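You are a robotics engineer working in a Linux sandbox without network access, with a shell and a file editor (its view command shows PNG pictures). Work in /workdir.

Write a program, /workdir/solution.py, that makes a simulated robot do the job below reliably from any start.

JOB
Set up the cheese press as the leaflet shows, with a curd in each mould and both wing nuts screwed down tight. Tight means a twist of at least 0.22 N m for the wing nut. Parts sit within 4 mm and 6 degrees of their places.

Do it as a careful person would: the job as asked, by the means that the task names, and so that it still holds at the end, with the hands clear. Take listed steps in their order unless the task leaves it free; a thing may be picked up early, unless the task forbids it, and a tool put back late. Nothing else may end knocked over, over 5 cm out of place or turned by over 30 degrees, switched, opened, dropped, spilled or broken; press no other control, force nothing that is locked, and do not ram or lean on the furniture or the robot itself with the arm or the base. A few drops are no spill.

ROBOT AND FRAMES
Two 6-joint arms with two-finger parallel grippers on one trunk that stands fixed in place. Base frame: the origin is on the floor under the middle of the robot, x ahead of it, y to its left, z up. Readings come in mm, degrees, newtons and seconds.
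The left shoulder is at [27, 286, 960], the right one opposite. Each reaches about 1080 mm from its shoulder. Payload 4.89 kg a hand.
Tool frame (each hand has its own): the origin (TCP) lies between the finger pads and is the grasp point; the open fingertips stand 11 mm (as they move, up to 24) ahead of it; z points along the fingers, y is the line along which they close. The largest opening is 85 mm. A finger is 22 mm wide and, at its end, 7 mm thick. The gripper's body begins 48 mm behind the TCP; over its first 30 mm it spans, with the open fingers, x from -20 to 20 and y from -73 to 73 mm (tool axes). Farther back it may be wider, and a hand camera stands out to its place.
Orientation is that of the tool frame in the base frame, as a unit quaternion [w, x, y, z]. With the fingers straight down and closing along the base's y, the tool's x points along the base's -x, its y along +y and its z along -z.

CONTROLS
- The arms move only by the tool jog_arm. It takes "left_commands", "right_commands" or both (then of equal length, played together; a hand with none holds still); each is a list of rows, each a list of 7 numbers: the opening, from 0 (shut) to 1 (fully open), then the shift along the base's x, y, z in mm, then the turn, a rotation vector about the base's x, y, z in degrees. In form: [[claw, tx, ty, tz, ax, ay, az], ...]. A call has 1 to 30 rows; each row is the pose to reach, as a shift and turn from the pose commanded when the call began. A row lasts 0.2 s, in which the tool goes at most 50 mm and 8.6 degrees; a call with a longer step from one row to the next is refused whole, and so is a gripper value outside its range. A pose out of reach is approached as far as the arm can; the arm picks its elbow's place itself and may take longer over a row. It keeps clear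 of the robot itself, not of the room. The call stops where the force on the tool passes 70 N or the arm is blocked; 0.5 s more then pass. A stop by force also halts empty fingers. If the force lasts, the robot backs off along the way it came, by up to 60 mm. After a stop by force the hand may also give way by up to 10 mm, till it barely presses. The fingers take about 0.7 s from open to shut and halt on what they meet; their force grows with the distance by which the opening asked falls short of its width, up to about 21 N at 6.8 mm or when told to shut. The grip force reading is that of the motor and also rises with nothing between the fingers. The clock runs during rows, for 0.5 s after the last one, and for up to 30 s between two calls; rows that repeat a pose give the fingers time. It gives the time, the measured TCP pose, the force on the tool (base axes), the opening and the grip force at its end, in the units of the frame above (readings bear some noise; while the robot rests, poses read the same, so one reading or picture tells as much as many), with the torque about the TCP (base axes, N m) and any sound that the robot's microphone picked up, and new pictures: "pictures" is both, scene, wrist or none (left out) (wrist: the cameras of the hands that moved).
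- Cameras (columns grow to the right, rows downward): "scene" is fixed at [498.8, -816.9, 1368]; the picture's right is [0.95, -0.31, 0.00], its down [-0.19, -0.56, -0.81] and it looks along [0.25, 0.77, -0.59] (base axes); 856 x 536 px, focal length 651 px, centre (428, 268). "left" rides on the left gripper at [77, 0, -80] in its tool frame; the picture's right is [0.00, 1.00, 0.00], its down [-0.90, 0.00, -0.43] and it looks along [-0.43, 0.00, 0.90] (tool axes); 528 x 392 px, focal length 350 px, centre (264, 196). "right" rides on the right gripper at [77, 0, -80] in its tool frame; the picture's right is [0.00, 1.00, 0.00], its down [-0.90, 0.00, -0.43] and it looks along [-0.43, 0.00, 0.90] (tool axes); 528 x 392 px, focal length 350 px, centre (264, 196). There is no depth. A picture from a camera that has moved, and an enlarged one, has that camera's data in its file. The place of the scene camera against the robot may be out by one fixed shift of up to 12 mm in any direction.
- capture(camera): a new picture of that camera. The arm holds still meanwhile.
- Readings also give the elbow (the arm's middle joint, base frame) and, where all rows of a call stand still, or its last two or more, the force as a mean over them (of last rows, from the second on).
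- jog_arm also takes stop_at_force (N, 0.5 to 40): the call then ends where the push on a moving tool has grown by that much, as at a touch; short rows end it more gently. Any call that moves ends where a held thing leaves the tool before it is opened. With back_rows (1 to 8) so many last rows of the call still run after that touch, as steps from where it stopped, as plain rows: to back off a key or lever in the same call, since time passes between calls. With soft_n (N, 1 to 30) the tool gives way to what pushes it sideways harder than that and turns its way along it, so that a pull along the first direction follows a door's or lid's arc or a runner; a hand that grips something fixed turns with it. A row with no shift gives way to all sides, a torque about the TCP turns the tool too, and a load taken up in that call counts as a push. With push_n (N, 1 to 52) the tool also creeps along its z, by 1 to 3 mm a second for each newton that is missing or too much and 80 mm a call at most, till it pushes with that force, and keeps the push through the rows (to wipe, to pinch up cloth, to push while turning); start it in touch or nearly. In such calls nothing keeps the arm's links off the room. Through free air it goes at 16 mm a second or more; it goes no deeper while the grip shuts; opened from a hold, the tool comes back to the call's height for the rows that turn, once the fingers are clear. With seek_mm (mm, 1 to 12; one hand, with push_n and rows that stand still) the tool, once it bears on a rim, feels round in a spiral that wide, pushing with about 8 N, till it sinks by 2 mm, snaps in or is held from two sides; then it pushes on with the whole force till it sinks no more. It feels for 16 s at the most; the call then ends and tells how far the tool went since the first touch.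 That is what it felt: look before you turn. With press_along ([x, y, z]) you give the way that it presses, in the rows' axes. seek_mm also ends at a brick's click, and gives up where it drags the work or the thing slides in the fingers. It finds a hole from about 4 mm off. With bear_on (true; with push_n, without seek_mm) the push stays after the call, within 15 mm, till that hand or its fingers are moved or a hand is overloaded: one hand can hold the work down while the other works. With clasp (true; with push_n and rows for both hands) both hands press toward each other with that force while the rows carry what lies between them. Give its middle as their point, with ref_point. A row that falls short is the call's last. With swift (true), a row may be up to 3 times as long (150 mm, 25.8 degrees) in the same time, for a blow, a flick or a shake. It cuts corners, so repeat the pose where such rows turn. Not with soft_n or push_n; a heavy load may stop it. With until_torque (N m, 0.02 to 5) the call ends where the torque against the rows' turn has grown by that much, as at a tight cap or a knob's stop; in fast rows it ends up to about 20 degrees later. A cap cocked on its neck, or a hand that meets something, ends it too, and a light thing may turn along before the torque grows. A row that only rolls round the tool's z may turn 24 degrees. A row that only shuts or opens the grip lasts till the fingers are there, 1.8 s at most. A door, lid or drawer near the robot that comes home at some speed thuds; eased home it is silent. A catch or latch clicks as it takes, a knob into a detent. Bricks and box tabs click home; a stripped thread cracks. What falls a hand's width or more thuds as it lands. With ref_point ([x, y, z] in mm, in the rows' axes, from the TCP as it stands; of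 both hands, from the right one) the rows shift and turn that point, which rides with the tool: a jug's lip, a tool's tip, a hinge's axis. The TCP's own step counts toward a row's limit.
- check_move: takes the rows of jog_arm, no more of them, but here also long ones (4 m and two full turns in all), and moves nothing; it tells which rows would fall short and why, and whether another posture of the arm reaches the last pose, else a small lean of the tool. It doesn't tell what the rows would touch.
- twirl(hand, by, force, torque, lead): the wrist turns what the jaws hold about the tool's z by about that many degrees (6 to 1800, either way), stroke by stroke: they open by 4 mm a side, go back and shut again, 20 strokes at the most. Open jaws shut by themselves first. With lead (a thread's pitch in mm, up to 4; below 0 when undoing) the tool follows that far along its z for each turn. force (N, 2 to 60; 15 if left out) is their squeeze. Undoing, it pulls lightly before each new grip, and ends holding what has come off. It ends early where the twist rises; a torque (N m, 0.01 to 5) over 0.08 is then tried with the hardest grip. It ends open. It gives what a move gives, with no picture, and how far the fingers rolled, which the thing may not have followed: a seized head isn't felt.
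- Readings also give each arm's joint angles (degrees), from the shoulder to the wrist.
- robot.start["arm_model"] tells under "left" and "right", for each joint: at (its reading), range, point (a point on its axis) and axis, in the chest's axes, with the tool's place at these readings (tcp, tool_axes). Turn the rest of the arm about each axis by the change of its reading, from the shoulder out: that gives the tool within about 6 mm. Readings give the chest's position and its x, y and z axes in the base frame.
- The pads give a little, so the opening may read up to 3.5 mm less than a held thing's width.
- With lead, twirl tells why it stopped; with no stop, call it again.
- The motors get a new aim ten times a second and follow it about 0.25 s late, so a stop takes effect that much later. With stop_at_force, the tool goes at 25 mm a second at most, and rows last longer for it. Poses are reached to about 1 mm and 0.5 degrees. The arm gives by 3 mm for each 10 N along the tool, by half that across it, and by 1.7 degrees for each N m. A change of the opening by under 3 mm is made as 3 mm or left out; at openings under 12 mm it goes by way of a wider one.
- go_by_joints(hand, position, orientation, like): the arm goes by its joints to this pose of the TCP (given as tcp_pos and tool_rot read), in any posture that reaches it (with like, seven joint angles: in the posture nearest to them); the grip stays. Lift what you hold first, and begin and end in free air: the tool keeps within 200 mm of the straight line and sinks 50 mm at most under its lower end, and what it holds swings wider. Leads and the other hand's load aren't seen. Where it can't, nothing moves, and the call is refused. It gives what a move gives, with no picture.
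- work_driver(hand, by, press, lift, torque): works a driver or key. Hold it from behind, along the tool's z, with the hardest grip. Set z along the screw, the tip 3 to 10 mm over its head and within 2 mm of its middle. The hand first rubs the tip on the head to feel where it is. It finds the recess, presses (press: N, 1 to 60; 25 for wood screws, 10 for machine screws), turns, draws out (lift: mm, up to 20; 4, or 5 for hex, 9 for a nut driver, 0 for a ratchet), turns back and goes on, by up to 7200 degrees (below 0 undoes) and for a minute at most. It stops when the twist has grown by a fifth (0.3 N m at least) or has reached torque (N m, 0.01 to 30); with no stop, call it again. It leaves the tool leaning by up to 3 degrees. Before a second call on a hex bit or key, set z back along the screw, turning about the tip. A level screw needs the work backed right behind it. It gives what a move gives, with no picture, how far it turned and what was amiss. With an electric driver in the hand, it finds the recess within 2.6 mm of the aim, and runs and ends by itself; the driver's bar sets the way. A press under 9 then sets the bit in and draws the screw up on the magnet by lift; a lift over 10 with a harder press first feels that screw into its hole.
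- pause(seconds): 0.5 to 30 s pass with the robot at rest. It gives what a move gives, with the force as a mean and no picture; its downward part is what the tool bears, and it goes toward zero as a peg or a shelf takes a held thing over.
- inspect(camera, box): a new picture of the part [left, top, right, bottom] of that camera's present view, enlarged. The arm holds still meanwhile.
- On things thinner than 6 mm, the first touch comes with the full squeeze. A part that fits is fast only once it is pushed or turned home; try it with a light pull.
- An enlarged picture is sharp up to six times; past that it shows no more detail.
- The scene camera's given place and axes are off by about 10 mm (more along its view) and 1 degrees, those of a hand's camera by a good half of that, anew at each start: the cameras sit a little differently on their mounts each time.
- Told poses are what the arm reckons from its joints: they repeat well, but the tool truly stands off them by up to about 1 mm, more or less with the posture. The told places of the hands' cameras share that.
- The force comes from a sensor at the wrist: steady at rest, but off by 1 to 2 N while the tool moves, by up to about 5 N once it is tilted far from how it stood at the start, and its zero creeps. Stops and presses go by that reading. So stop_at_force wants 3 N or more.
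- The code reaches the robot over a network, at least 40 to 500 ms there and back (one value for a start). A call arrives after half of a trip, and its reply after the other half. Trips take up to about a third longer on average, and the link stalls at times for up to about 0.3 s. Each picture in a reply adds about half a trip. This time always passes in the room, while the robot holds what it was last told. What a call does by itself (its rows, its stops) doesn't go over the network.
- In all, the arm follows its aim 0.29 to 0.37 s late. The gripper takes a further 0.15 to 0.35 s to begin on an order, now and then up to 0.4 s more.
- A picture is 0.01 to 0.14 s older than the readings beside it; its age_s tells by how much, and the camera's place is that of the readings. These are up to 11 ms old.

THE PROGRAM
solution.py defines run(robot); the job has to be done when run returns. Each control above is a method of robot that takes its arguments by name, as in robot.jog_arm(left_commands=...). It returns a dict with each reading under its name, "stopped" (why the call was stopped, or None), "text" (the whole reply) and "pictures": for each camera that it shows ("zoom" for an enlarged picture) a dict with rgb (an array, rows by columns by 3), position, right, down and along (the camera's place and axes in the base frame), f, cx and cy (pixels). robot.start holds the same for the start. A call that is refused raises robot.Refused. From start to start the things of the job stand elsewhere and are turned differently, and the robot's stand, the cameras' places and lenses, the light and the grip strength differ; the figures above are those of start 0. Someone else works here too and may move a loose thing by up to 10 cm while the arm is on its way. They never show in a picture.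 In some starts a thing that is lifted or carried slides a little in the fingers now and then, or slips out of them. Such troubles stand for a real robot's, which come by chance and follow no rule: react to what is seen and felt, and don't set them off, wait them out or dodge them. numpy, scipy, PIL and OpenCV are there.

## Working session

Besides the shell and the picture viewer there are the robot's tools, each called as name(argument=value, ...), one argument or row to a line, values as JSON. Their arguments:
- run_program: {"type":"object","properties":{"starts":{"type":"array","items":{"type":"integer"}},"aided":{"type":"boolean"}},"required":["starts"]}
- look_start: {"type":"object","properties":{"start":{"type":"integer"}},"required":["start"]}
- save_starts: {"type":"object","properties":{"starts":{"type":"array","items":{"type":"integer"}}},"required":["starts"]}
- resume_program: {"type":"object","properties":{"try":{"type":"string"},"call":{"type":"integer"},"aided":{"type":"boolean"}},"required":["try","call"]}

Start 0 reads:
t: 0.0
left_tcp_pos: [625.4, 142.9, 1054.6]
left_tool_rot: [-0.001, 0.0, 1.0, 0.0]
left_ft_force: [0.0, 0.0, 0.0]
left_wrist_torque: [0.0, 0.0, 0.0]
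left_width: 85.3
left_finger_force: 0.0
left_joint angles: [13.8, 17.7, 0.0, 82.3, 100.0, 89.9, 13.8]
left_elbow: [183.9, 382.0, 1365.2]
right_tcp_pos: [505.9, -241.5, 1089.3]
right_tool_rot: [-0.001, 0.0, 1.0, 0.0]
right_ft_force: [0.0, 0.0, 0.0]
right_wrist_torque: [0.0, 0.0, 0.0]
right_width: 85.3
right_finger_force: 0.1
right_joint angles: [5.6, -3.6, 0.0, 101.4, 97.7, 90.0, 5.6]
right_elbow: [31.9, -415.9, 1384.1]
chest position: [0.1, 0.1, 959.9]
chest axes: [[1.0, 0.0, 0.0], [0.0, 1.0, 0.0], [0.0, 0.0, 1.0]]
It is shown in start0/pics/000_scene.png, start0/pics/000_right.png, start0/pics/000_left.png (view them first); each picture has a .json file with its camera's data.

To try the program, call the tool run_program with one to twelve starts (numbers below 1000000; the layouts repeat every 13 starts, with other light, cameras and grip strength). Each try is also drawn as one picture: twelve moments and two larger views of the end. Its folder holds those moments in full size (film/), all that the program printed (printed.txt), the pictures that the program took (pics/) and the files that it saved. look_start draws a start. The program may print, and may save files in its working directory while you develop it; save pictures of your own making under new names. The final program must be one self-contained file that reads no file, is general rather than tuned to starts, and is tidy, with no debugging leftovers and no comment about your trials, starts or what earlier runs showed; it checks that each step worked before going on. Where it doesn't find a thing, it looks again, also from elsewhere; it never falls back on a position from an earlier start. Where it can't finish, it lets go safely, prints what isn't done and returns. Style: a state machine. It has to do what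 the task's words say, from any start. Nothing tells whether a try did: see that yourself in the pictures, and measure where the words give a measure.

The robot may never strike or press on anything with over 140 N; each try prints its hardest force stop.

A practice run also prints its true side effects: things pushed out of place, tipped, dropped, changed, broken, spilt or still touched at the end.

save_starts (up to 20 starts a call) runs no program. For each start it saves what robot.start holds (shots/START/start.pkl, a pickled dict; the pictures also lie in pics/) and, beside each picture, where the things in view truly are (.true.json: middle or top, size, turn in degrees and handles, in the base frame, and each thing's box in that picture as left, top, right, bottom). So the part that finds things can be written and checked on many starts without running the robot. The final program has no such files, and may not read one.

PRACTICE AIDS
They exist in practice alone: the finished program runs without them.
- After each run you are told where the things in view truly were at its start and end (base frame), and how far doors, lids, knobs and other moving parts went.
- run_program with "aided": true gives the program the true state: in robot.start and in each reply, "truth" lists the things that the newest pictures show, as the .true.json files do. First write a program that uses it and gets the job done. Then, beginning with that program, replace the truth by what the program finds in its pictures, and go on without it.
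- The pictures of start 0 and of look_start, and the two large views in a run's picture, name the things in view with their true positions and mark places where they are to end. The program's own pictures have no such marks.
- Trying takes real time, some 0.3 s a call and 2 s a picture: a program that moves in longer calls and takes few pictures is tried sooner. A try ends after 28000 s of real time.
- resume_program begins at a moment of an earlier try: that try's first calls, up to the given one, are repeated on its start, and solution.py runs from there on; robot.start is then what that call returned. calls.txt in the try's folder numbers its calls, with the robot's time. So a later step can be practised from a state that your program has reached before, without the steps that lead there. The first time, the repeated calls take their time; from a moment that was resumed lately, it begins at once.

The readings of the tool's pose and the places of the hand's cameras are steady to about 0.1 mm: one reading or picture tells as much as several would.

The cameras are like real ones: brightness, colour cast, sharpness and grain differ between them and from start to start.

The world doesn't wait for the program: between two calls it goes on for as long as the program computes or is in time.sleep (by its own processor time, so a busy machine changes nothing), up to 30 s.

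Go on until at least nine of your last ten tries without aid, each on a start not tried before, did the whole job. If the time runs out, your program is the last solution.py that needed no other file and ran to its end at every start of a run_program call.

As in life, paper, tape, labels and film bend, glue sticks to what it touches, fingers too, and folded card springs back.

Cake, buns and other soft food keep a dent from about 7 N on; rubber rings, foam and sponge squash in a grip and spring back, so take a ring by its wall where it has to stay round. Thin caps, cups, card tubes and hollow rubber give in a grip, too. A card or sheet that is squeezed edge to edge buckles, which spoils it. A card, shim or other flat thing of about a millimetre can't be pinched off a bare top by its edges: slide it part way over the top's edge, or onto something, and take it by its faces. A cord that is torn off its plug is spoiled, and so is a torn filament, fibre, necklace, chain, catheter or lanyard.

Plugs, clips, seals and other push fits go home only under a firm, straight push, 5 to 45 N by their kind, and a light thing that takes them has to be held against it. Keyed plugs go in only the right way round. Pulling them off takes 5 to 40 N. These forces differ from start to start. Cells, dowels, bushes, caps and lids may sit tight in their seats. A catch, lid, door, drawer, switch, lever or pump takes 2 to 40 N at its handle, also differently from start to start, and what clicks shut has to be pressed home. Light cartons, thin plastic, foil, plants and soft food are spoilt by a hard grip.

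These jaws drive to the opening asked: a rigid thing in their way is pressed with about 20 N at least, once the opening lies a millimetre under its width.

```bash
cd /workdir; ls -laR . | head -50; cat start0/pics/*.json; nproc; free -g; python3 --version
```

```text
.:
total 16
drwxr-xr-x  4 agent agent 4096 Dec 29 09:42 .
drwxr-xr-x 22 root  root  4096 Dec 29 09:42 ..
drwxr-xr-x  2 agent agent 4096 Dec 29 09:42 pics
drwxr-xr-x  3 agent agent 4096 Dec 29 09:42 start0

./pics:
total 8
drwxr-xr-x 2 agent agent 4096 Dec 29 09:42 .
drwxr-xr-x 4 agent agent 4096 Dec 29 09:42 ..

./start0:
total 12
drwxr-xr-x 3 agent agent 4096 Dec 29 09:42 .
drwxr-xr-x 4 agent agent 4096 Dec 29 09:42 ..
drwxr-xr-x 2 agent agent 4096 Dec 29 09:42 pics

./start0/pics:
total 1384
drwxr-xr-x 2 agent agent   4096 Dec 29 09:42 .
drwxr-xr-x 3 agent agent   4096 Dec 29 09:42 ..
-rw-r--r-- 1 agent agent    193 Jan  1  1970 000_left.json
-rw-r--r-- 1 agent agent 310291 Jan  1  1970 000_left.png
-rw-r--r-- 1 agent agent    192 Jan  1  1970 000_right.json
-rw-r--r-- 1 agent agent 302344 Jan  1  1970 000_right.png
-rw-r--r-- 1 agent agent    196 Jan  1  1970 000_scene.json
-rw-r--r-- 1 agent agent 780390 Jan  1  1970 000_scene.png
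{"position": [548.4, 142.4, 1134.6], "right": [-0.0002, 1.0, -0.0002], "down": [0.903, 0.0003, 0.4295], "along": [0.4295, -0.0002, -0.903], "f": 350.5, "cx": 264.0, "cy": 196.0, "age_s": 0.039}{"position": [428.9, -241.6, 1169.1], "right": [0.0002, 1.0, 0.0011], "down": [0.903, -0.0007, 0.4296], "along": [0.4296, 0.0009, -0.903], "f": 350.5, "cx": 264.0, "cy": 196.0, "age_s": 0.042}{"position": [498.8, -816.9, 1368.0], "right": [0.9497, -0.3131, 0.0], "down": [-0.1851, -0.5614, -0.8066], "along": [0.2525, 0.766, -0.5912], "f": 651.3, "cx": 428.0, "cy": 268.0, "age_s": 0.068}2
               total        used        free      shared  buff/cache   available
Mem:               3           0           3           0           0           3
Swap:              0           0           0
Python 3.13.15
```

View /workdir/start0/pics/000_scene.png

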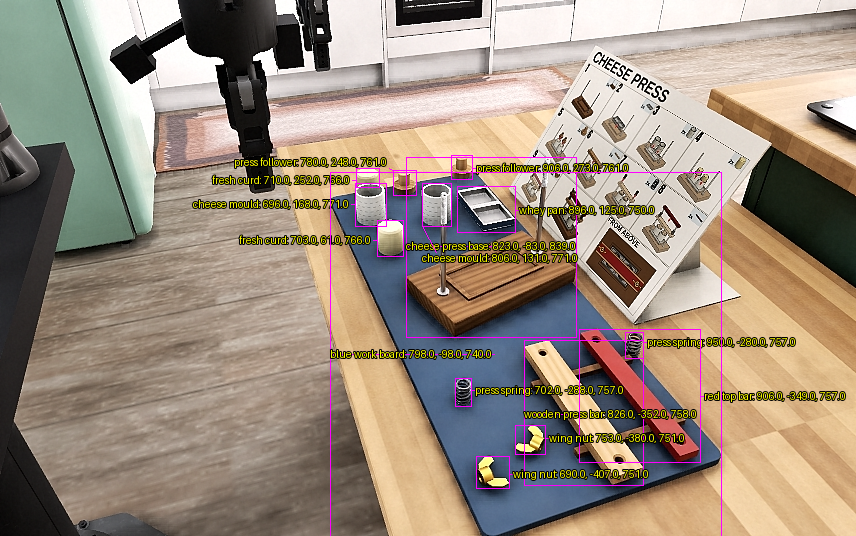

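View /workdir/start0/pics/000_right.png

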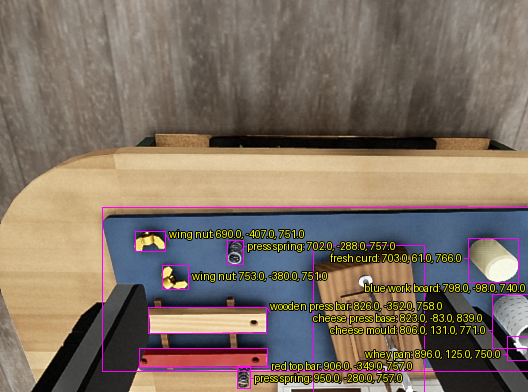

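View /workdir/start0/pics/000_left.png

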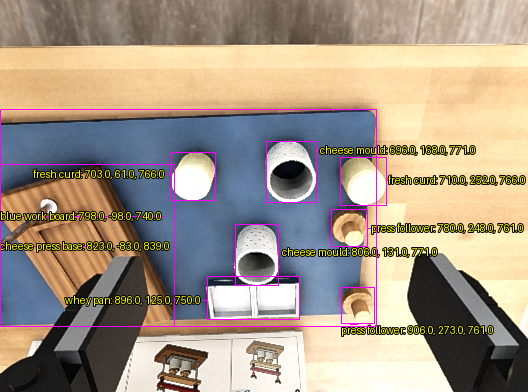

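save_starts(
  starts=[0,1,2,3,4,5,6,7,8,9,10,11,12,13,14,15,16,17,18,19],
)

```text
shots/0: start.pkl, pics/000_scene.true.json, pics/000_right.true.json, pics/000_left.true.json
shots/1: start.pkl, pics/000_scene.true.json, pics/000_right.true.json, pics/000_left.true.json
shots/2: start.pkl, pics/000_scene.true.json, pics/000_right.true.json, pics/000_left.true.json
shots/3: start.pkl, pics/000_scene.true.json, pics/000_right.true.json, pics/000_left.true.json
shots/4: start.pkl, pics/000_scene.true.json, pics/000_right.true.json, pics/000_left.true.json
shots/5: start.pkl, pics/000_scene.true.json, pics/000_right.true.json, pics/000_left.true.json
shots/6: start.pkl, pics/000_scene.true.json, pics/000_right.true.json, pics/000_left.true.json
shots/7: start.pkl, pics/000_scene.true.json, pics/000_right.true.json, pics/000_left.true.json
shots/8: start.pkl, pics/000_scene.true.json, pics/000_right.true.json, pics/000_left.true.json
shots/9: start.pkl, pics/000_scene.true.json, pics/000_right.true.json, pics/000_left.true.json
shots/10: start.pkl, pics/000_scene.true.json, pics/000_right.true.json, pics/000_left.true.json
shots/11: start.pkl, pics/000_scene.true.json, pics/000_right.true.json, pics/000_left.true.json
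shots/12: start.pkl, pics/000_scene.true.json, pics/000_right.true.json, pics/000_left.true.json
shots/13: start.pkl, pics/000_scene.true.json, pics/000_right.true.json, pics/000_left.true.json
shots/14: start.pkl, pics/000_scene.true.json, pics/000_right.true.json, pics/000_left.true.json
shots/15: start.pkl, pics/000_scene.true.json, pics/000_right.true.json, pics/000_left.true.json
shots/16: start.pkl, pics/000_scene.true.json, pics/000_right.true.json, pics/000_left.true.json
shots/17: start.pkl, pics/000_scene.true.json, pics/000_right.true.json, pics/000_left.true.json
shots/18: start.pkl, pics/000_scene.true.json, pics/000_right.true.json, pics/000_left.true.json
shots/19: start.pkl, pics/000_scene.true.json, pics/000_right.true.json, pics/000_left.true.json
```

```bash
cd /workdir; cat > solution.py <<'EOF'
import pickle
def run(robot):
    s = robot.start
    print({k:v for k,v in s.items() if k!='pictures'})
    print([m for m in dir(robot) if not m.startswith('_')])
    for box in ([500,40,780,330],[540,40,680,160],[640,90,780,210],[510,130,650,250],[580,180,720,320],[400,170,600,340],[340,140,530,270],[440,320,710,500]):
        r = robot.inspect(camera='scene', box=box)
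        print(r['text'], {k:(v['rgb'].shape) for k,v in r['pictures'].items()})
EOF
```

```text
(no output)
```

run_program(
  starts=[0],
  aided=true,
)

```text
start 0: the program ran to its end; ended at 1 s after 8 calls; force stops 0; side effects: none; picture: runs/002_start0/film.png
truly, at the start (base frame, mm): cheese press base middle [823.0, -83.0, 839.0], turned -164.0 degrees; whey pan middle [896.0, 125.0, 750.0], turned -88.0 degrees; cheese mould middle [696.0, 168.0, 771.0], turned 144.0 degrees; fresh curd middle [703.0, 61.0, 766.0], turned 173.0 degrees; press follower middle [780.0, 248.0, 761.0], turned 16.0 degrees; press spring middle [702.0, -288.0, 757.0], turned 72.0 degrees; cheese mould middle [806.0, 131.0, 771.0], turned 131.0 degrees; fresh curd middle [710.0, 252.0, 766.0], turned 100.0 degrees; press follower middle [906.0, 273.0, 761.0], turned 161.0 degrees; press spring middle [950.0, -280.0, 757.0], turned 129.0 degrees; wooden press bar middle [826.0, -352.0, 758.0], turned -88.0 degrees; red top bar middle [906.0, -349.0, 757.0], turned -88.0 degrees; wing nut middle [690.0, -407.0, 751.0], turned 97.0 degrees; wing nut middle [753.0, -380.0, 751.0], turned -142.0 degrees; blue work board middle [798.0, -98.0, 740.0], turned -88.0 degrees
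truly, at the end (base frame, mm): cheese press base middle [823.0, -83.0, 839.0], turned -164.0 degrees; whey pan middle [896.0, 125.0, 750.0], turned -88.0 degrees; cheese mould middle [696.0, 168.0, 771.0], turned 144.0 degrees; fresh curd middle [703.0, 61.0, 766.0], turned 173.0 degrees; press follower middle [780.0, 248.0, 761.0], turned 16.0 degrees; press spring middle [702.0, -288.0, 757.0], turned 72.0 degrees; cheese mould middle [806.0, 131.0, 771.0], turned 131.0 degrees; fresh curd middle [710.0, 252.0, 766.0], turned 100.0 degrees; press follower middle [906.0, 273.0, 761.0], turned 161.0 degrees; press spring middle [950.0, -280.0, 757.0], turned 129.0 degrees; wooden press bar middle [826.0, -352.0, 758.0], turned -88.0 degrees; red top bar middle [906.0, -349.0, 757.0], turned -88.0 degrees; wing nut middle [690.0, -407.0, 751.0], turned 97.0 degrees; wing nut middle [753.0, -380.0, 751.0], turned -142.0 degrees; blue work board middle [798.0, -98.0, 740.0], turned -88.0 degrees
ize': [216.0, 26.0, 12.0], 'yaw': -88.0, 'tilt': 0, 'foot_top_z': [751.0, 763.0]}, {'name': 'wing nut', 'centre': [690.0, -407.0, 751.0], 'size': [42.0, 19.0, 24.0], 'yaw': 97.0, 'tilt': 90, 'foot_top_z': [742.0, 761.0]}, {'name': 'wing nut', 'centre': [753.0, -380.0, 751.0], 'size': [42.0, 19.0, 24.0], 'yaw': -142.0, 'tilt': 90, 'foot_top_z': [742.0, 761.0]}, {'name': 'blue work board', 'centre': [798.0, -98.0, 740.0], 'size': [740.0, 300.0, 21.0], 'yaw': -88.0, 'tilt': 0, 'foot_top_z': [730.0, 751.0]}], 'arm_model': {'left': {'at': [13.81, 17.72, 0.0, 82.28, 99.95, 89.95, 13.84], 'range': [[-170.0, 170.0], [-95.0, 112.0], [0.0, 0.0], [2.0, 164.0], [-66.0, 273.0], [-170.0, 170.0], [-175.0, 175.0]], 'point': [[60.0, 420.0, 0.0], [27.1, 286.0, 0.0], [27.1, 286.0, 0.0], [184.0, 382.3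, 404.8], [558.8, 290.1, 336.7], [528.5, 166.8, 336.7], [625.5, 142.9, 236.7]], 'axis': [[0.0, 0.0, -1.0], [0.2388, 0.9711, 0.0], [0.0, 0.0, 0.0], [0.2388, 0.9711, 0.0], [-0.2388, -0.9711, 0.0], [0.9711, -0.2388, -0.0009], [0.0011, 0.0007, 1.0]], 'slides': [False, False, False, False, False, False, False], 'tcp': [625.4, 142.8, 94.6], 'tool_axes': [[-1.0, -0.0004, 0.0011], [-0.0004, 1.0, -0.0007], [-0.0011, -0.0007, -1.0]]}, 'right': {'at': [5.6, -3.65, 0.0, 101.36, 97.65, 89.96, 5.61], 'range': [[-170.0, 170.0], [-95.0, 112.0], [0.0, 0.0], [2.0, 164.0], [-66.0, 273.0], [-170.0, 170.0], [-175.0, 175.0]], 'point': [[60.0, -420.0, 0.0], [46.5, -282.7, 0.0], [46.5, -282.7, 0.0], [32.4, -415.7, 424.1], [419.0, -377.7, 371.6], [406.6, -251.4, 371.6], [506.0, -241.5, 271.5]], 'axis': [[0.0, 0.0, 1.0], [-0.0976, 0.9952, 0.0], [0.0, 0.0, 0.0], [-0.0976, 0.9952, 0.0], [0.0976, -0.9952, 0.0], [-0.9952, -0.0976, 0.001], [-0.001, 0.0005, -1.0]], 'slides': [False, False, False, False, False, False, False], 'tcp': [505.9, -241.5, 129.4], 'tool_axes': [[-1.0, 0.0002, 0.001], [0.0002, 1.0, 0.0005], [-0.001, 0.0005, -1.0]]}}}
['Refused', 'start']
1.85 times; it has an f, cx and cy of its own {'zoom': (536, 856, 3)}
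4.47 times; it has an f, cx and cy of its own {'zoom': (536, 856, 3)}
4.47 times; it has an f, cx and cy of its own {'zoom': (536, 856, 3)}
4.47 times; it has an f, cx and cy of its own {'zoom': (536, 856, 3)}
3.83 times; it has an f, cx and cy of its own {'zoom': (536, 856, 3)}
3.15 times; it has an f, cx and cy of its own {'zoom': (536, 856, 3)}
4.12 times; it has an f, cx and cy of its own {'zoom': (536, 856, 3)}
2.98 times; it has an f, cx and cy of its own {'zoom': (536, 856, 3)}
```

```bash
cd /workdir; ls -R runs/002_start0; cat runs/002_start0/printed.txt | head -c 6000; cat shots/0/pics/000_scene.true.json
```

```text
runs/002_start0:
calls.txt
film
film.png
pics
printed.txt
solution.py

runs/002_start0/film:
00_0s.png
01_0s.png
02_0s.png
03_0s.png
04_0s.png
05_0s.png
06_1s.png
07_1s.png
08_1s.png
09_1s.png
10_1s.png
11_1s.png

runs/002_start0/pics:
000_left.json
000_left.png
000_right.json
000_right.png
000_scene.json
000_scene.png
001_zoom.json
001_zoom.png
002_zoom.json
002_zoom.png
003_zoom.json
003_zoom.png
004_zoom.json
004_zoom.png
005_zoom.json
005_zoom.png
006_zoom.json
006_zoom.png
007_zoom.json
007_zoom.png
008_zoom.json
008_zoom.png
{'stopped': None, 'text': 't: 0.0\nleft_tcp_pos: [625.4, 142.9, 1054.6]\nleft_tool_rot: [-0.001, 0.0, 1.0, 0.0]\nleft_ft_force: [0.0, 0.0, 0.0]\nleft_wrist_torque: [0.0, 0.0, 0.0]\nleft_width: 85.3\nleft_finger_force: 0.0\nleft_joint angles: [13.8, 17.7, 0.0, 82.3, 100.0, 89.9, 13.8]\nleft_elbow: [183.9, 382.0, 1365.2]\nright_tcp_pos: [505.9, -241.5, 1089.3]\nright_tool_rot: [-0.001, 0.0, 1.0, 0.0]\nright_ft_force: [0.0, 0.0, 0.0]\nright_wrist_torque: [0.0, 0.0, 0.0]\nright_width: 85.3\nright_finger_force: 0.1\nright_joint angles: [5.6, -3.6, 0.0, 101.4, 97.7, 90.0, 5.6]\nright_elbow: [31.9, -415.9, 1384.1]\nchest position: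 [0.1, 0.1, 959.9]\nchest axes: [[1.0, 0.0, 0.0], [0.0, 1.0, 0.0], [0.0, 0.0, 1.0]]', 't': 0.0, 'left_tcp_pos': [625.4, 142.9, 1054.6], 'left_tool_rot': [-0.001, 0.0, 1.0, 0.0], 'left_ft_force': [0.0, 0.0, 0.0], 'left_wrist_torque': [0.0, 0.0, 0.0], 'left_width': 85.3, 'left_finger_force': 0.0, 'left_joint angles': [13.8, 17.7, 0.0, 82.3, 100.0, 89.9, 13.8], 'left_elbow': [183.9, 382.0, 1365.2], 'right_tcp_pos': [505.9, -241.5, 1089.3], 'right_tool_rot': [-0.001, 0.0, 1.0, 0.0], 'right_ft_force': [0.0, 0.0, 0.0], 'right_wrist_torque': [0.0, 0.0, 0.0], 'right_width': 85.3, 'right_finger_force': 0.1, 'right_joint angles': [5.6, -3.6, 0.0, 101.4, 97.7, 90.0, 5.6], 'right_elbow': [31.9, -415.9, 1384.1], 'chest position': [0.1, 0.1, 959.9], 'chest axes': [[1.0, 0.0, 0.0], [0.0, 1.0, 0.0], [0.0, 0.0, 1.0]], 'truth': [{'name': 'cheese press base', 'centre': [823.0, -83.0, 839.0], 'size': [230.0, 130.0, 194.0], 'yaw': -164.0, 'tilt': 0, 'foot_top_z': [742.0, 936.0]}, {'name': 'whey pan', 'centre': [896.0, 125.0, 750.0], 'size': [126.0, 59.0, 16.0], 'yaw': -88.0, 'tilt': 0, 'foot_top_z': [742.0, 758.0]}, {'name': 'cheese mould', 'centre': [696.0, 168.0, 771.0], 'size': [51.0, 51.0, 58.0], 'yaw': 144.0, 'tilt': 0, 'foot_top_z': [742.0, 800.0]}, {'name': 'fresh curd', 'centre': [703.0, 61.0, 766.0], 'size': [42.0, 42.0, 48.0], 'yaw': 173.0, 'tilt': 0, 'foot_top_z': [742.0, 790.0]}, {'name': 'press follower', 'centre': [780.0, 248.0, 761.0], 'size': [43.0, 43.0, 38.0], 'yaw': 16.0, 'tilt': 0, 'foot_top_z': [742.0, 780.0]}, {'name': 'press spring', 'centre': [702.0, -288.0, 757.0], 'size': [20.0, 19.0, 30.0], 'yaw': 72.0, 'tilt': 0, 'foot_top_z': [742.0, 772.0]}, {'name': 'cheese mould', 'centre': [806.0, 131.0, 771.0], 'size': [51.0, 51.0, 58.0], 'yaw': 131.0, 'tilt': 0, 'foot_top_z':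 [742.0, 800.0]}, {'name': 'fresh curd', 'centre': [710.0, 252.0, 766.0], 'size': [42.0, 42.0, 48.0], 'yaw': 100.0, 'tilt': 0, 'foot_top_z': [742.0, 790.0]}, {'name': 'press follower', 'centre': [906.0, 273.0, 761.0], 'size': [43.0, 43.0, 38.0], 'yaw': 161.0, 'tilt': 0, 'foot_top_z': [742.0, 780.0]}, {'name': 'press spring', 'centre': [950.0, -280.0, 757.0], 'size': [20.0, 19.0, 30.0], 'yaw': 129.0, 'tilt': 0, 'foot_top_z': [742.0, 772.0]}, {'name': 'wooden press bar', 'centre': [826.0, -352.0, 758.0], 'size': [216.0, 36.0, 14.0], 'yaw': -88.0, 'tilt': 0, 'foot_top_z': [751.0, 765.0]}, {'name': 'red top bar', 'centre': [906.0, -349.0, 757.0], 'size': [216.0, 26.0, 12.0], 'yaw': -88.0, 'tilt': 0, 'foot_top_z': [751.0, 763.0]}, {'name': 'wing nut', 'centre': [690.0, -407.0, 751.0], 'size': [42.0, 19.0, 24.0], 'yaw': 97.0, 'tilt': 90, 'foot_top_z': [742.0, 761.0]}, {'name': 'wing nut', 'centre': [753.0, -380.0, 751.0], 'size': [42.0, 19.0, 24.0], 'yaw': -142.0, 'tilt': 90, 'foot_top_z': [742.0, 761.0]}, {'name': 'blue work board', 'centre': [798.0, -98.0, 740.0], 'size': [740.0, 300.0, 21.0], 'yaw': -88.0, 'tilt': 0, 'foot_top_z': [730.0, 751.0]}], 'arm_model': {'left': {'at': [13.81, 17.72, 0.0, 82.28, 99.95, 89.95, 13.84], 'range': [[-170.0, 170.0], [-95.0, 112.0], [0.0, 0.0], [2.0, 164.0], [-66.0, 273.0], [-170.0, 170.0], [-175.0, 175.0]], 'point': [[60.0, 420.0, 0.0], [27.1, 286.0, 0.0], [27.1, 286.0, 0.0], [184.0, 382.3, 404.8], [558.8, 290.1, 336.7], [528.5, 166.8, 336.7], [625.5, 142.9, 236.7]], 'axis': [[0.0, 0.0, -1.0], [0.2388, 0.9711, 0.0], [0.0, 0.0, 0.0], [0.2388, 0.9711, 0.0], [-0.2388, -0.9711, 0.0], [0.9711, -0.2388, -0.0009], [0.0011, 0.0007, 1.0]], 'slides': [False, False, False, False, False, False, False], 'tcp': [625.4, 142.8, 94.6], 'tool_axes': [[-1.0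, -0.0004, 0.0011], [-0.0004, 1.0, -0.0007], [-0.0011, -0.0007, -1.0]]}, 'right': {'at': [5.6, -3.65, 0.0, 101.36, 97.65, 89.96, 5.61], 'range': [[-170.0, 170.0], [-95.0, 112.0], [0.0, 0.0], [2.0, 164.0], [-66.0, 273.0], [-170.0, 170.0], [-175.0, 175.0]], 'point': [[60.0, -420.0, 0.0], [46.5, -282.7, 0.0], [46.5, -282.7, 0.0], [32.4, -415.7, 424.1], [419.0, -377.7, 371.6], [406.6, -251.4, 371.6], [506.0, -241.5, 271.5]], 'axis': [[0.0, 0.0, 1.0], [-0.0976, 0.9952, 0.0], [0.0, 0.0, 0.0], [-0.0976, 0.9952, 0.0], [0.0976, -0.9952, 0.0], [-0.9952, -0.0976, 0.001], [-0.001, 0.0005, -1.0]], 'slides': [False, False, False, False, False, False, False], 'tcp': [505.9, -241.5, 129.4], 'tool_axes': [[-1.0, 0.0002, 0.001], [0.0002, 1.0, 0.0005], [-0.001, 0.0005, -1.0]]}}}
['Refused', 'start']
1.85 times; it has an f, cx and cy of its own {'zoom': (536, 856, 3)}
4.47 times; it has an f, cx and cy of its own {'zoom': (536, 856, 3)}
4.47 times; it has an f, cx and cy of its own {'zoom': (536, 856, 3)}
4.47 times; it has an f, cx and cy of its own {'zoom': (536, 856, 3)}
3.83 times; it has an f, cx and cy of its own {'zoom': (536, 856, 3)}
3.15 times; it has an f, cx and cy of its own {'zoom': (536, 856, 3)}
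4.12 times; it has an f, cx and cy of its own {'zoom': (536, 856, 3)}
2.98 times; it has an f, cx and cy of its own {'zoom': (536, 856, 3)}
{"time_s": 0.0, "things": [{"name": "cheese press base", "centre": [823.0, -83.0, 839.0], "size": [230.0, 130.0, 194.0], "yaw": -164.0, "tilt": 0, "foot_top_z": [742.0, 936.0], "box": [406, 157, 576, 337]}, {"name": "whey pan", "centre": [896.0, 125.0, 750.0], "size": [126.0, 59.0, 16.0], "yaw": -88.0, "tilt": 0, "foot_top_z": [742.0, 758.0], "box": [457, 186, 515, 232]}, {"name": "cheese mould", "centre": [696.0, 168.0, 771.0], "size": [51.0, 51.0, 58.0], "yaw": 144.0, "tilt": 0, "foot_top_z": [742.0, 800.0], "box": [355, 183, 386, 226]}, {"name": "fresh curd", "centre": [703.0, 61.0, 766.0], "size": [42.0, 42.0, 48.0], "yaw": 173.0, "tilt": 0, "foot_top_z": [742.0, 790.0], "box": [377, 220, 403, 256]}, {"name": "press follower", "centre": [780.0, 248.0, 761.0], "size": [43.0, 43.0, 38.0], "yaw": 16.0, "tilt": 0, "foot_top_z": [742.0, 780.0], "box": [393, 170, 416, 195]}, {"name": "press spring", "centre": [702.0, -288.0, 757.0], "size": [20.0, 19.0, 30.0], "yaw": 72.0, "tilt": 0, "foot_top_z": [742.0, 772.0], "box": [455, 378, 471, 406]}, {"name": "cheese mould", "centre": [806.0, 131.0, 771.0], "size": [51.0, 51.0, 58.0], "yaw": 131.0, "tilt": 0, "foot_top_z": [742.0, 800.0], "box": [422, 183, 451, 226]}, {"name": "fresh curd", "centre": [710.0, 252.0, 766.0], "size": [42.0, 42.0, 48.0], "yaw": 100.0, "tilt": 0, "foot_top_z": [742.0, 790.0], "box": [356, 168, 379, 187]}, {"name": "press follower", "centre": [906.0, 273.0, 761.0], "size": [43.0, 43.0, 38.0], "yaw": 161.0, "tilt": 0, "foot_top_z": [742.0, 780.0], "box": [451, 155, 472, 179]}, {"name": "press spring", "centre": [950.0, -280.0, 757.0], "size": [20.0, 19.0, 30.0], "yaw":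 129.0, "tilt": 0, "foot_top_z": [742.0, 772.0], "box": [625, 332, 643, 358]}, {"name": "wooden press bar", "centre": [826.0, -352.0, 758.0], "size": [216.0, 36.0, 14.0], "yaw": -88.0, "tilt": 0, "foot_top_z": [751.0, 765.0], "box": [524, 340, 643, 485]}, {"name": "red top bar", "centre": [906.0, -349.0, 757.0], "size": [216.0, 26.0, 12.0], "yaw": -88.0, "tilt": 0, "foot_top_z": [751.0, 763.0], "box": [579, 329, 700, 462]}, {"name": "wing nut", "centre": [690.0, -407.0, 751.0], "size": [42.0, 19.0, 24.0], "yaw": 97.0, "tilt": 90, "foot_top_z": [742.0, 761.0], "box": [476, 456, 509, 488]}, {"name": "wing nut", "centre": [753.0, -380.0, 751.0], "size": [42.0, 19.0, 24.0], "yaw": -142.0, "tilt": 90, "foot_top_z": [742.0, 761.0], "box": [515, 425, 545, 454]}, {"name": "blue work board", "centre": [798.0, -98.0, 740.0], "size": [740.0, 300.0, 21.0], "yaw": -88.0, "tilt": 0, "foot_top_z": [730.0, 751.0], "box": [330, 172, 721, 536]}]}
```

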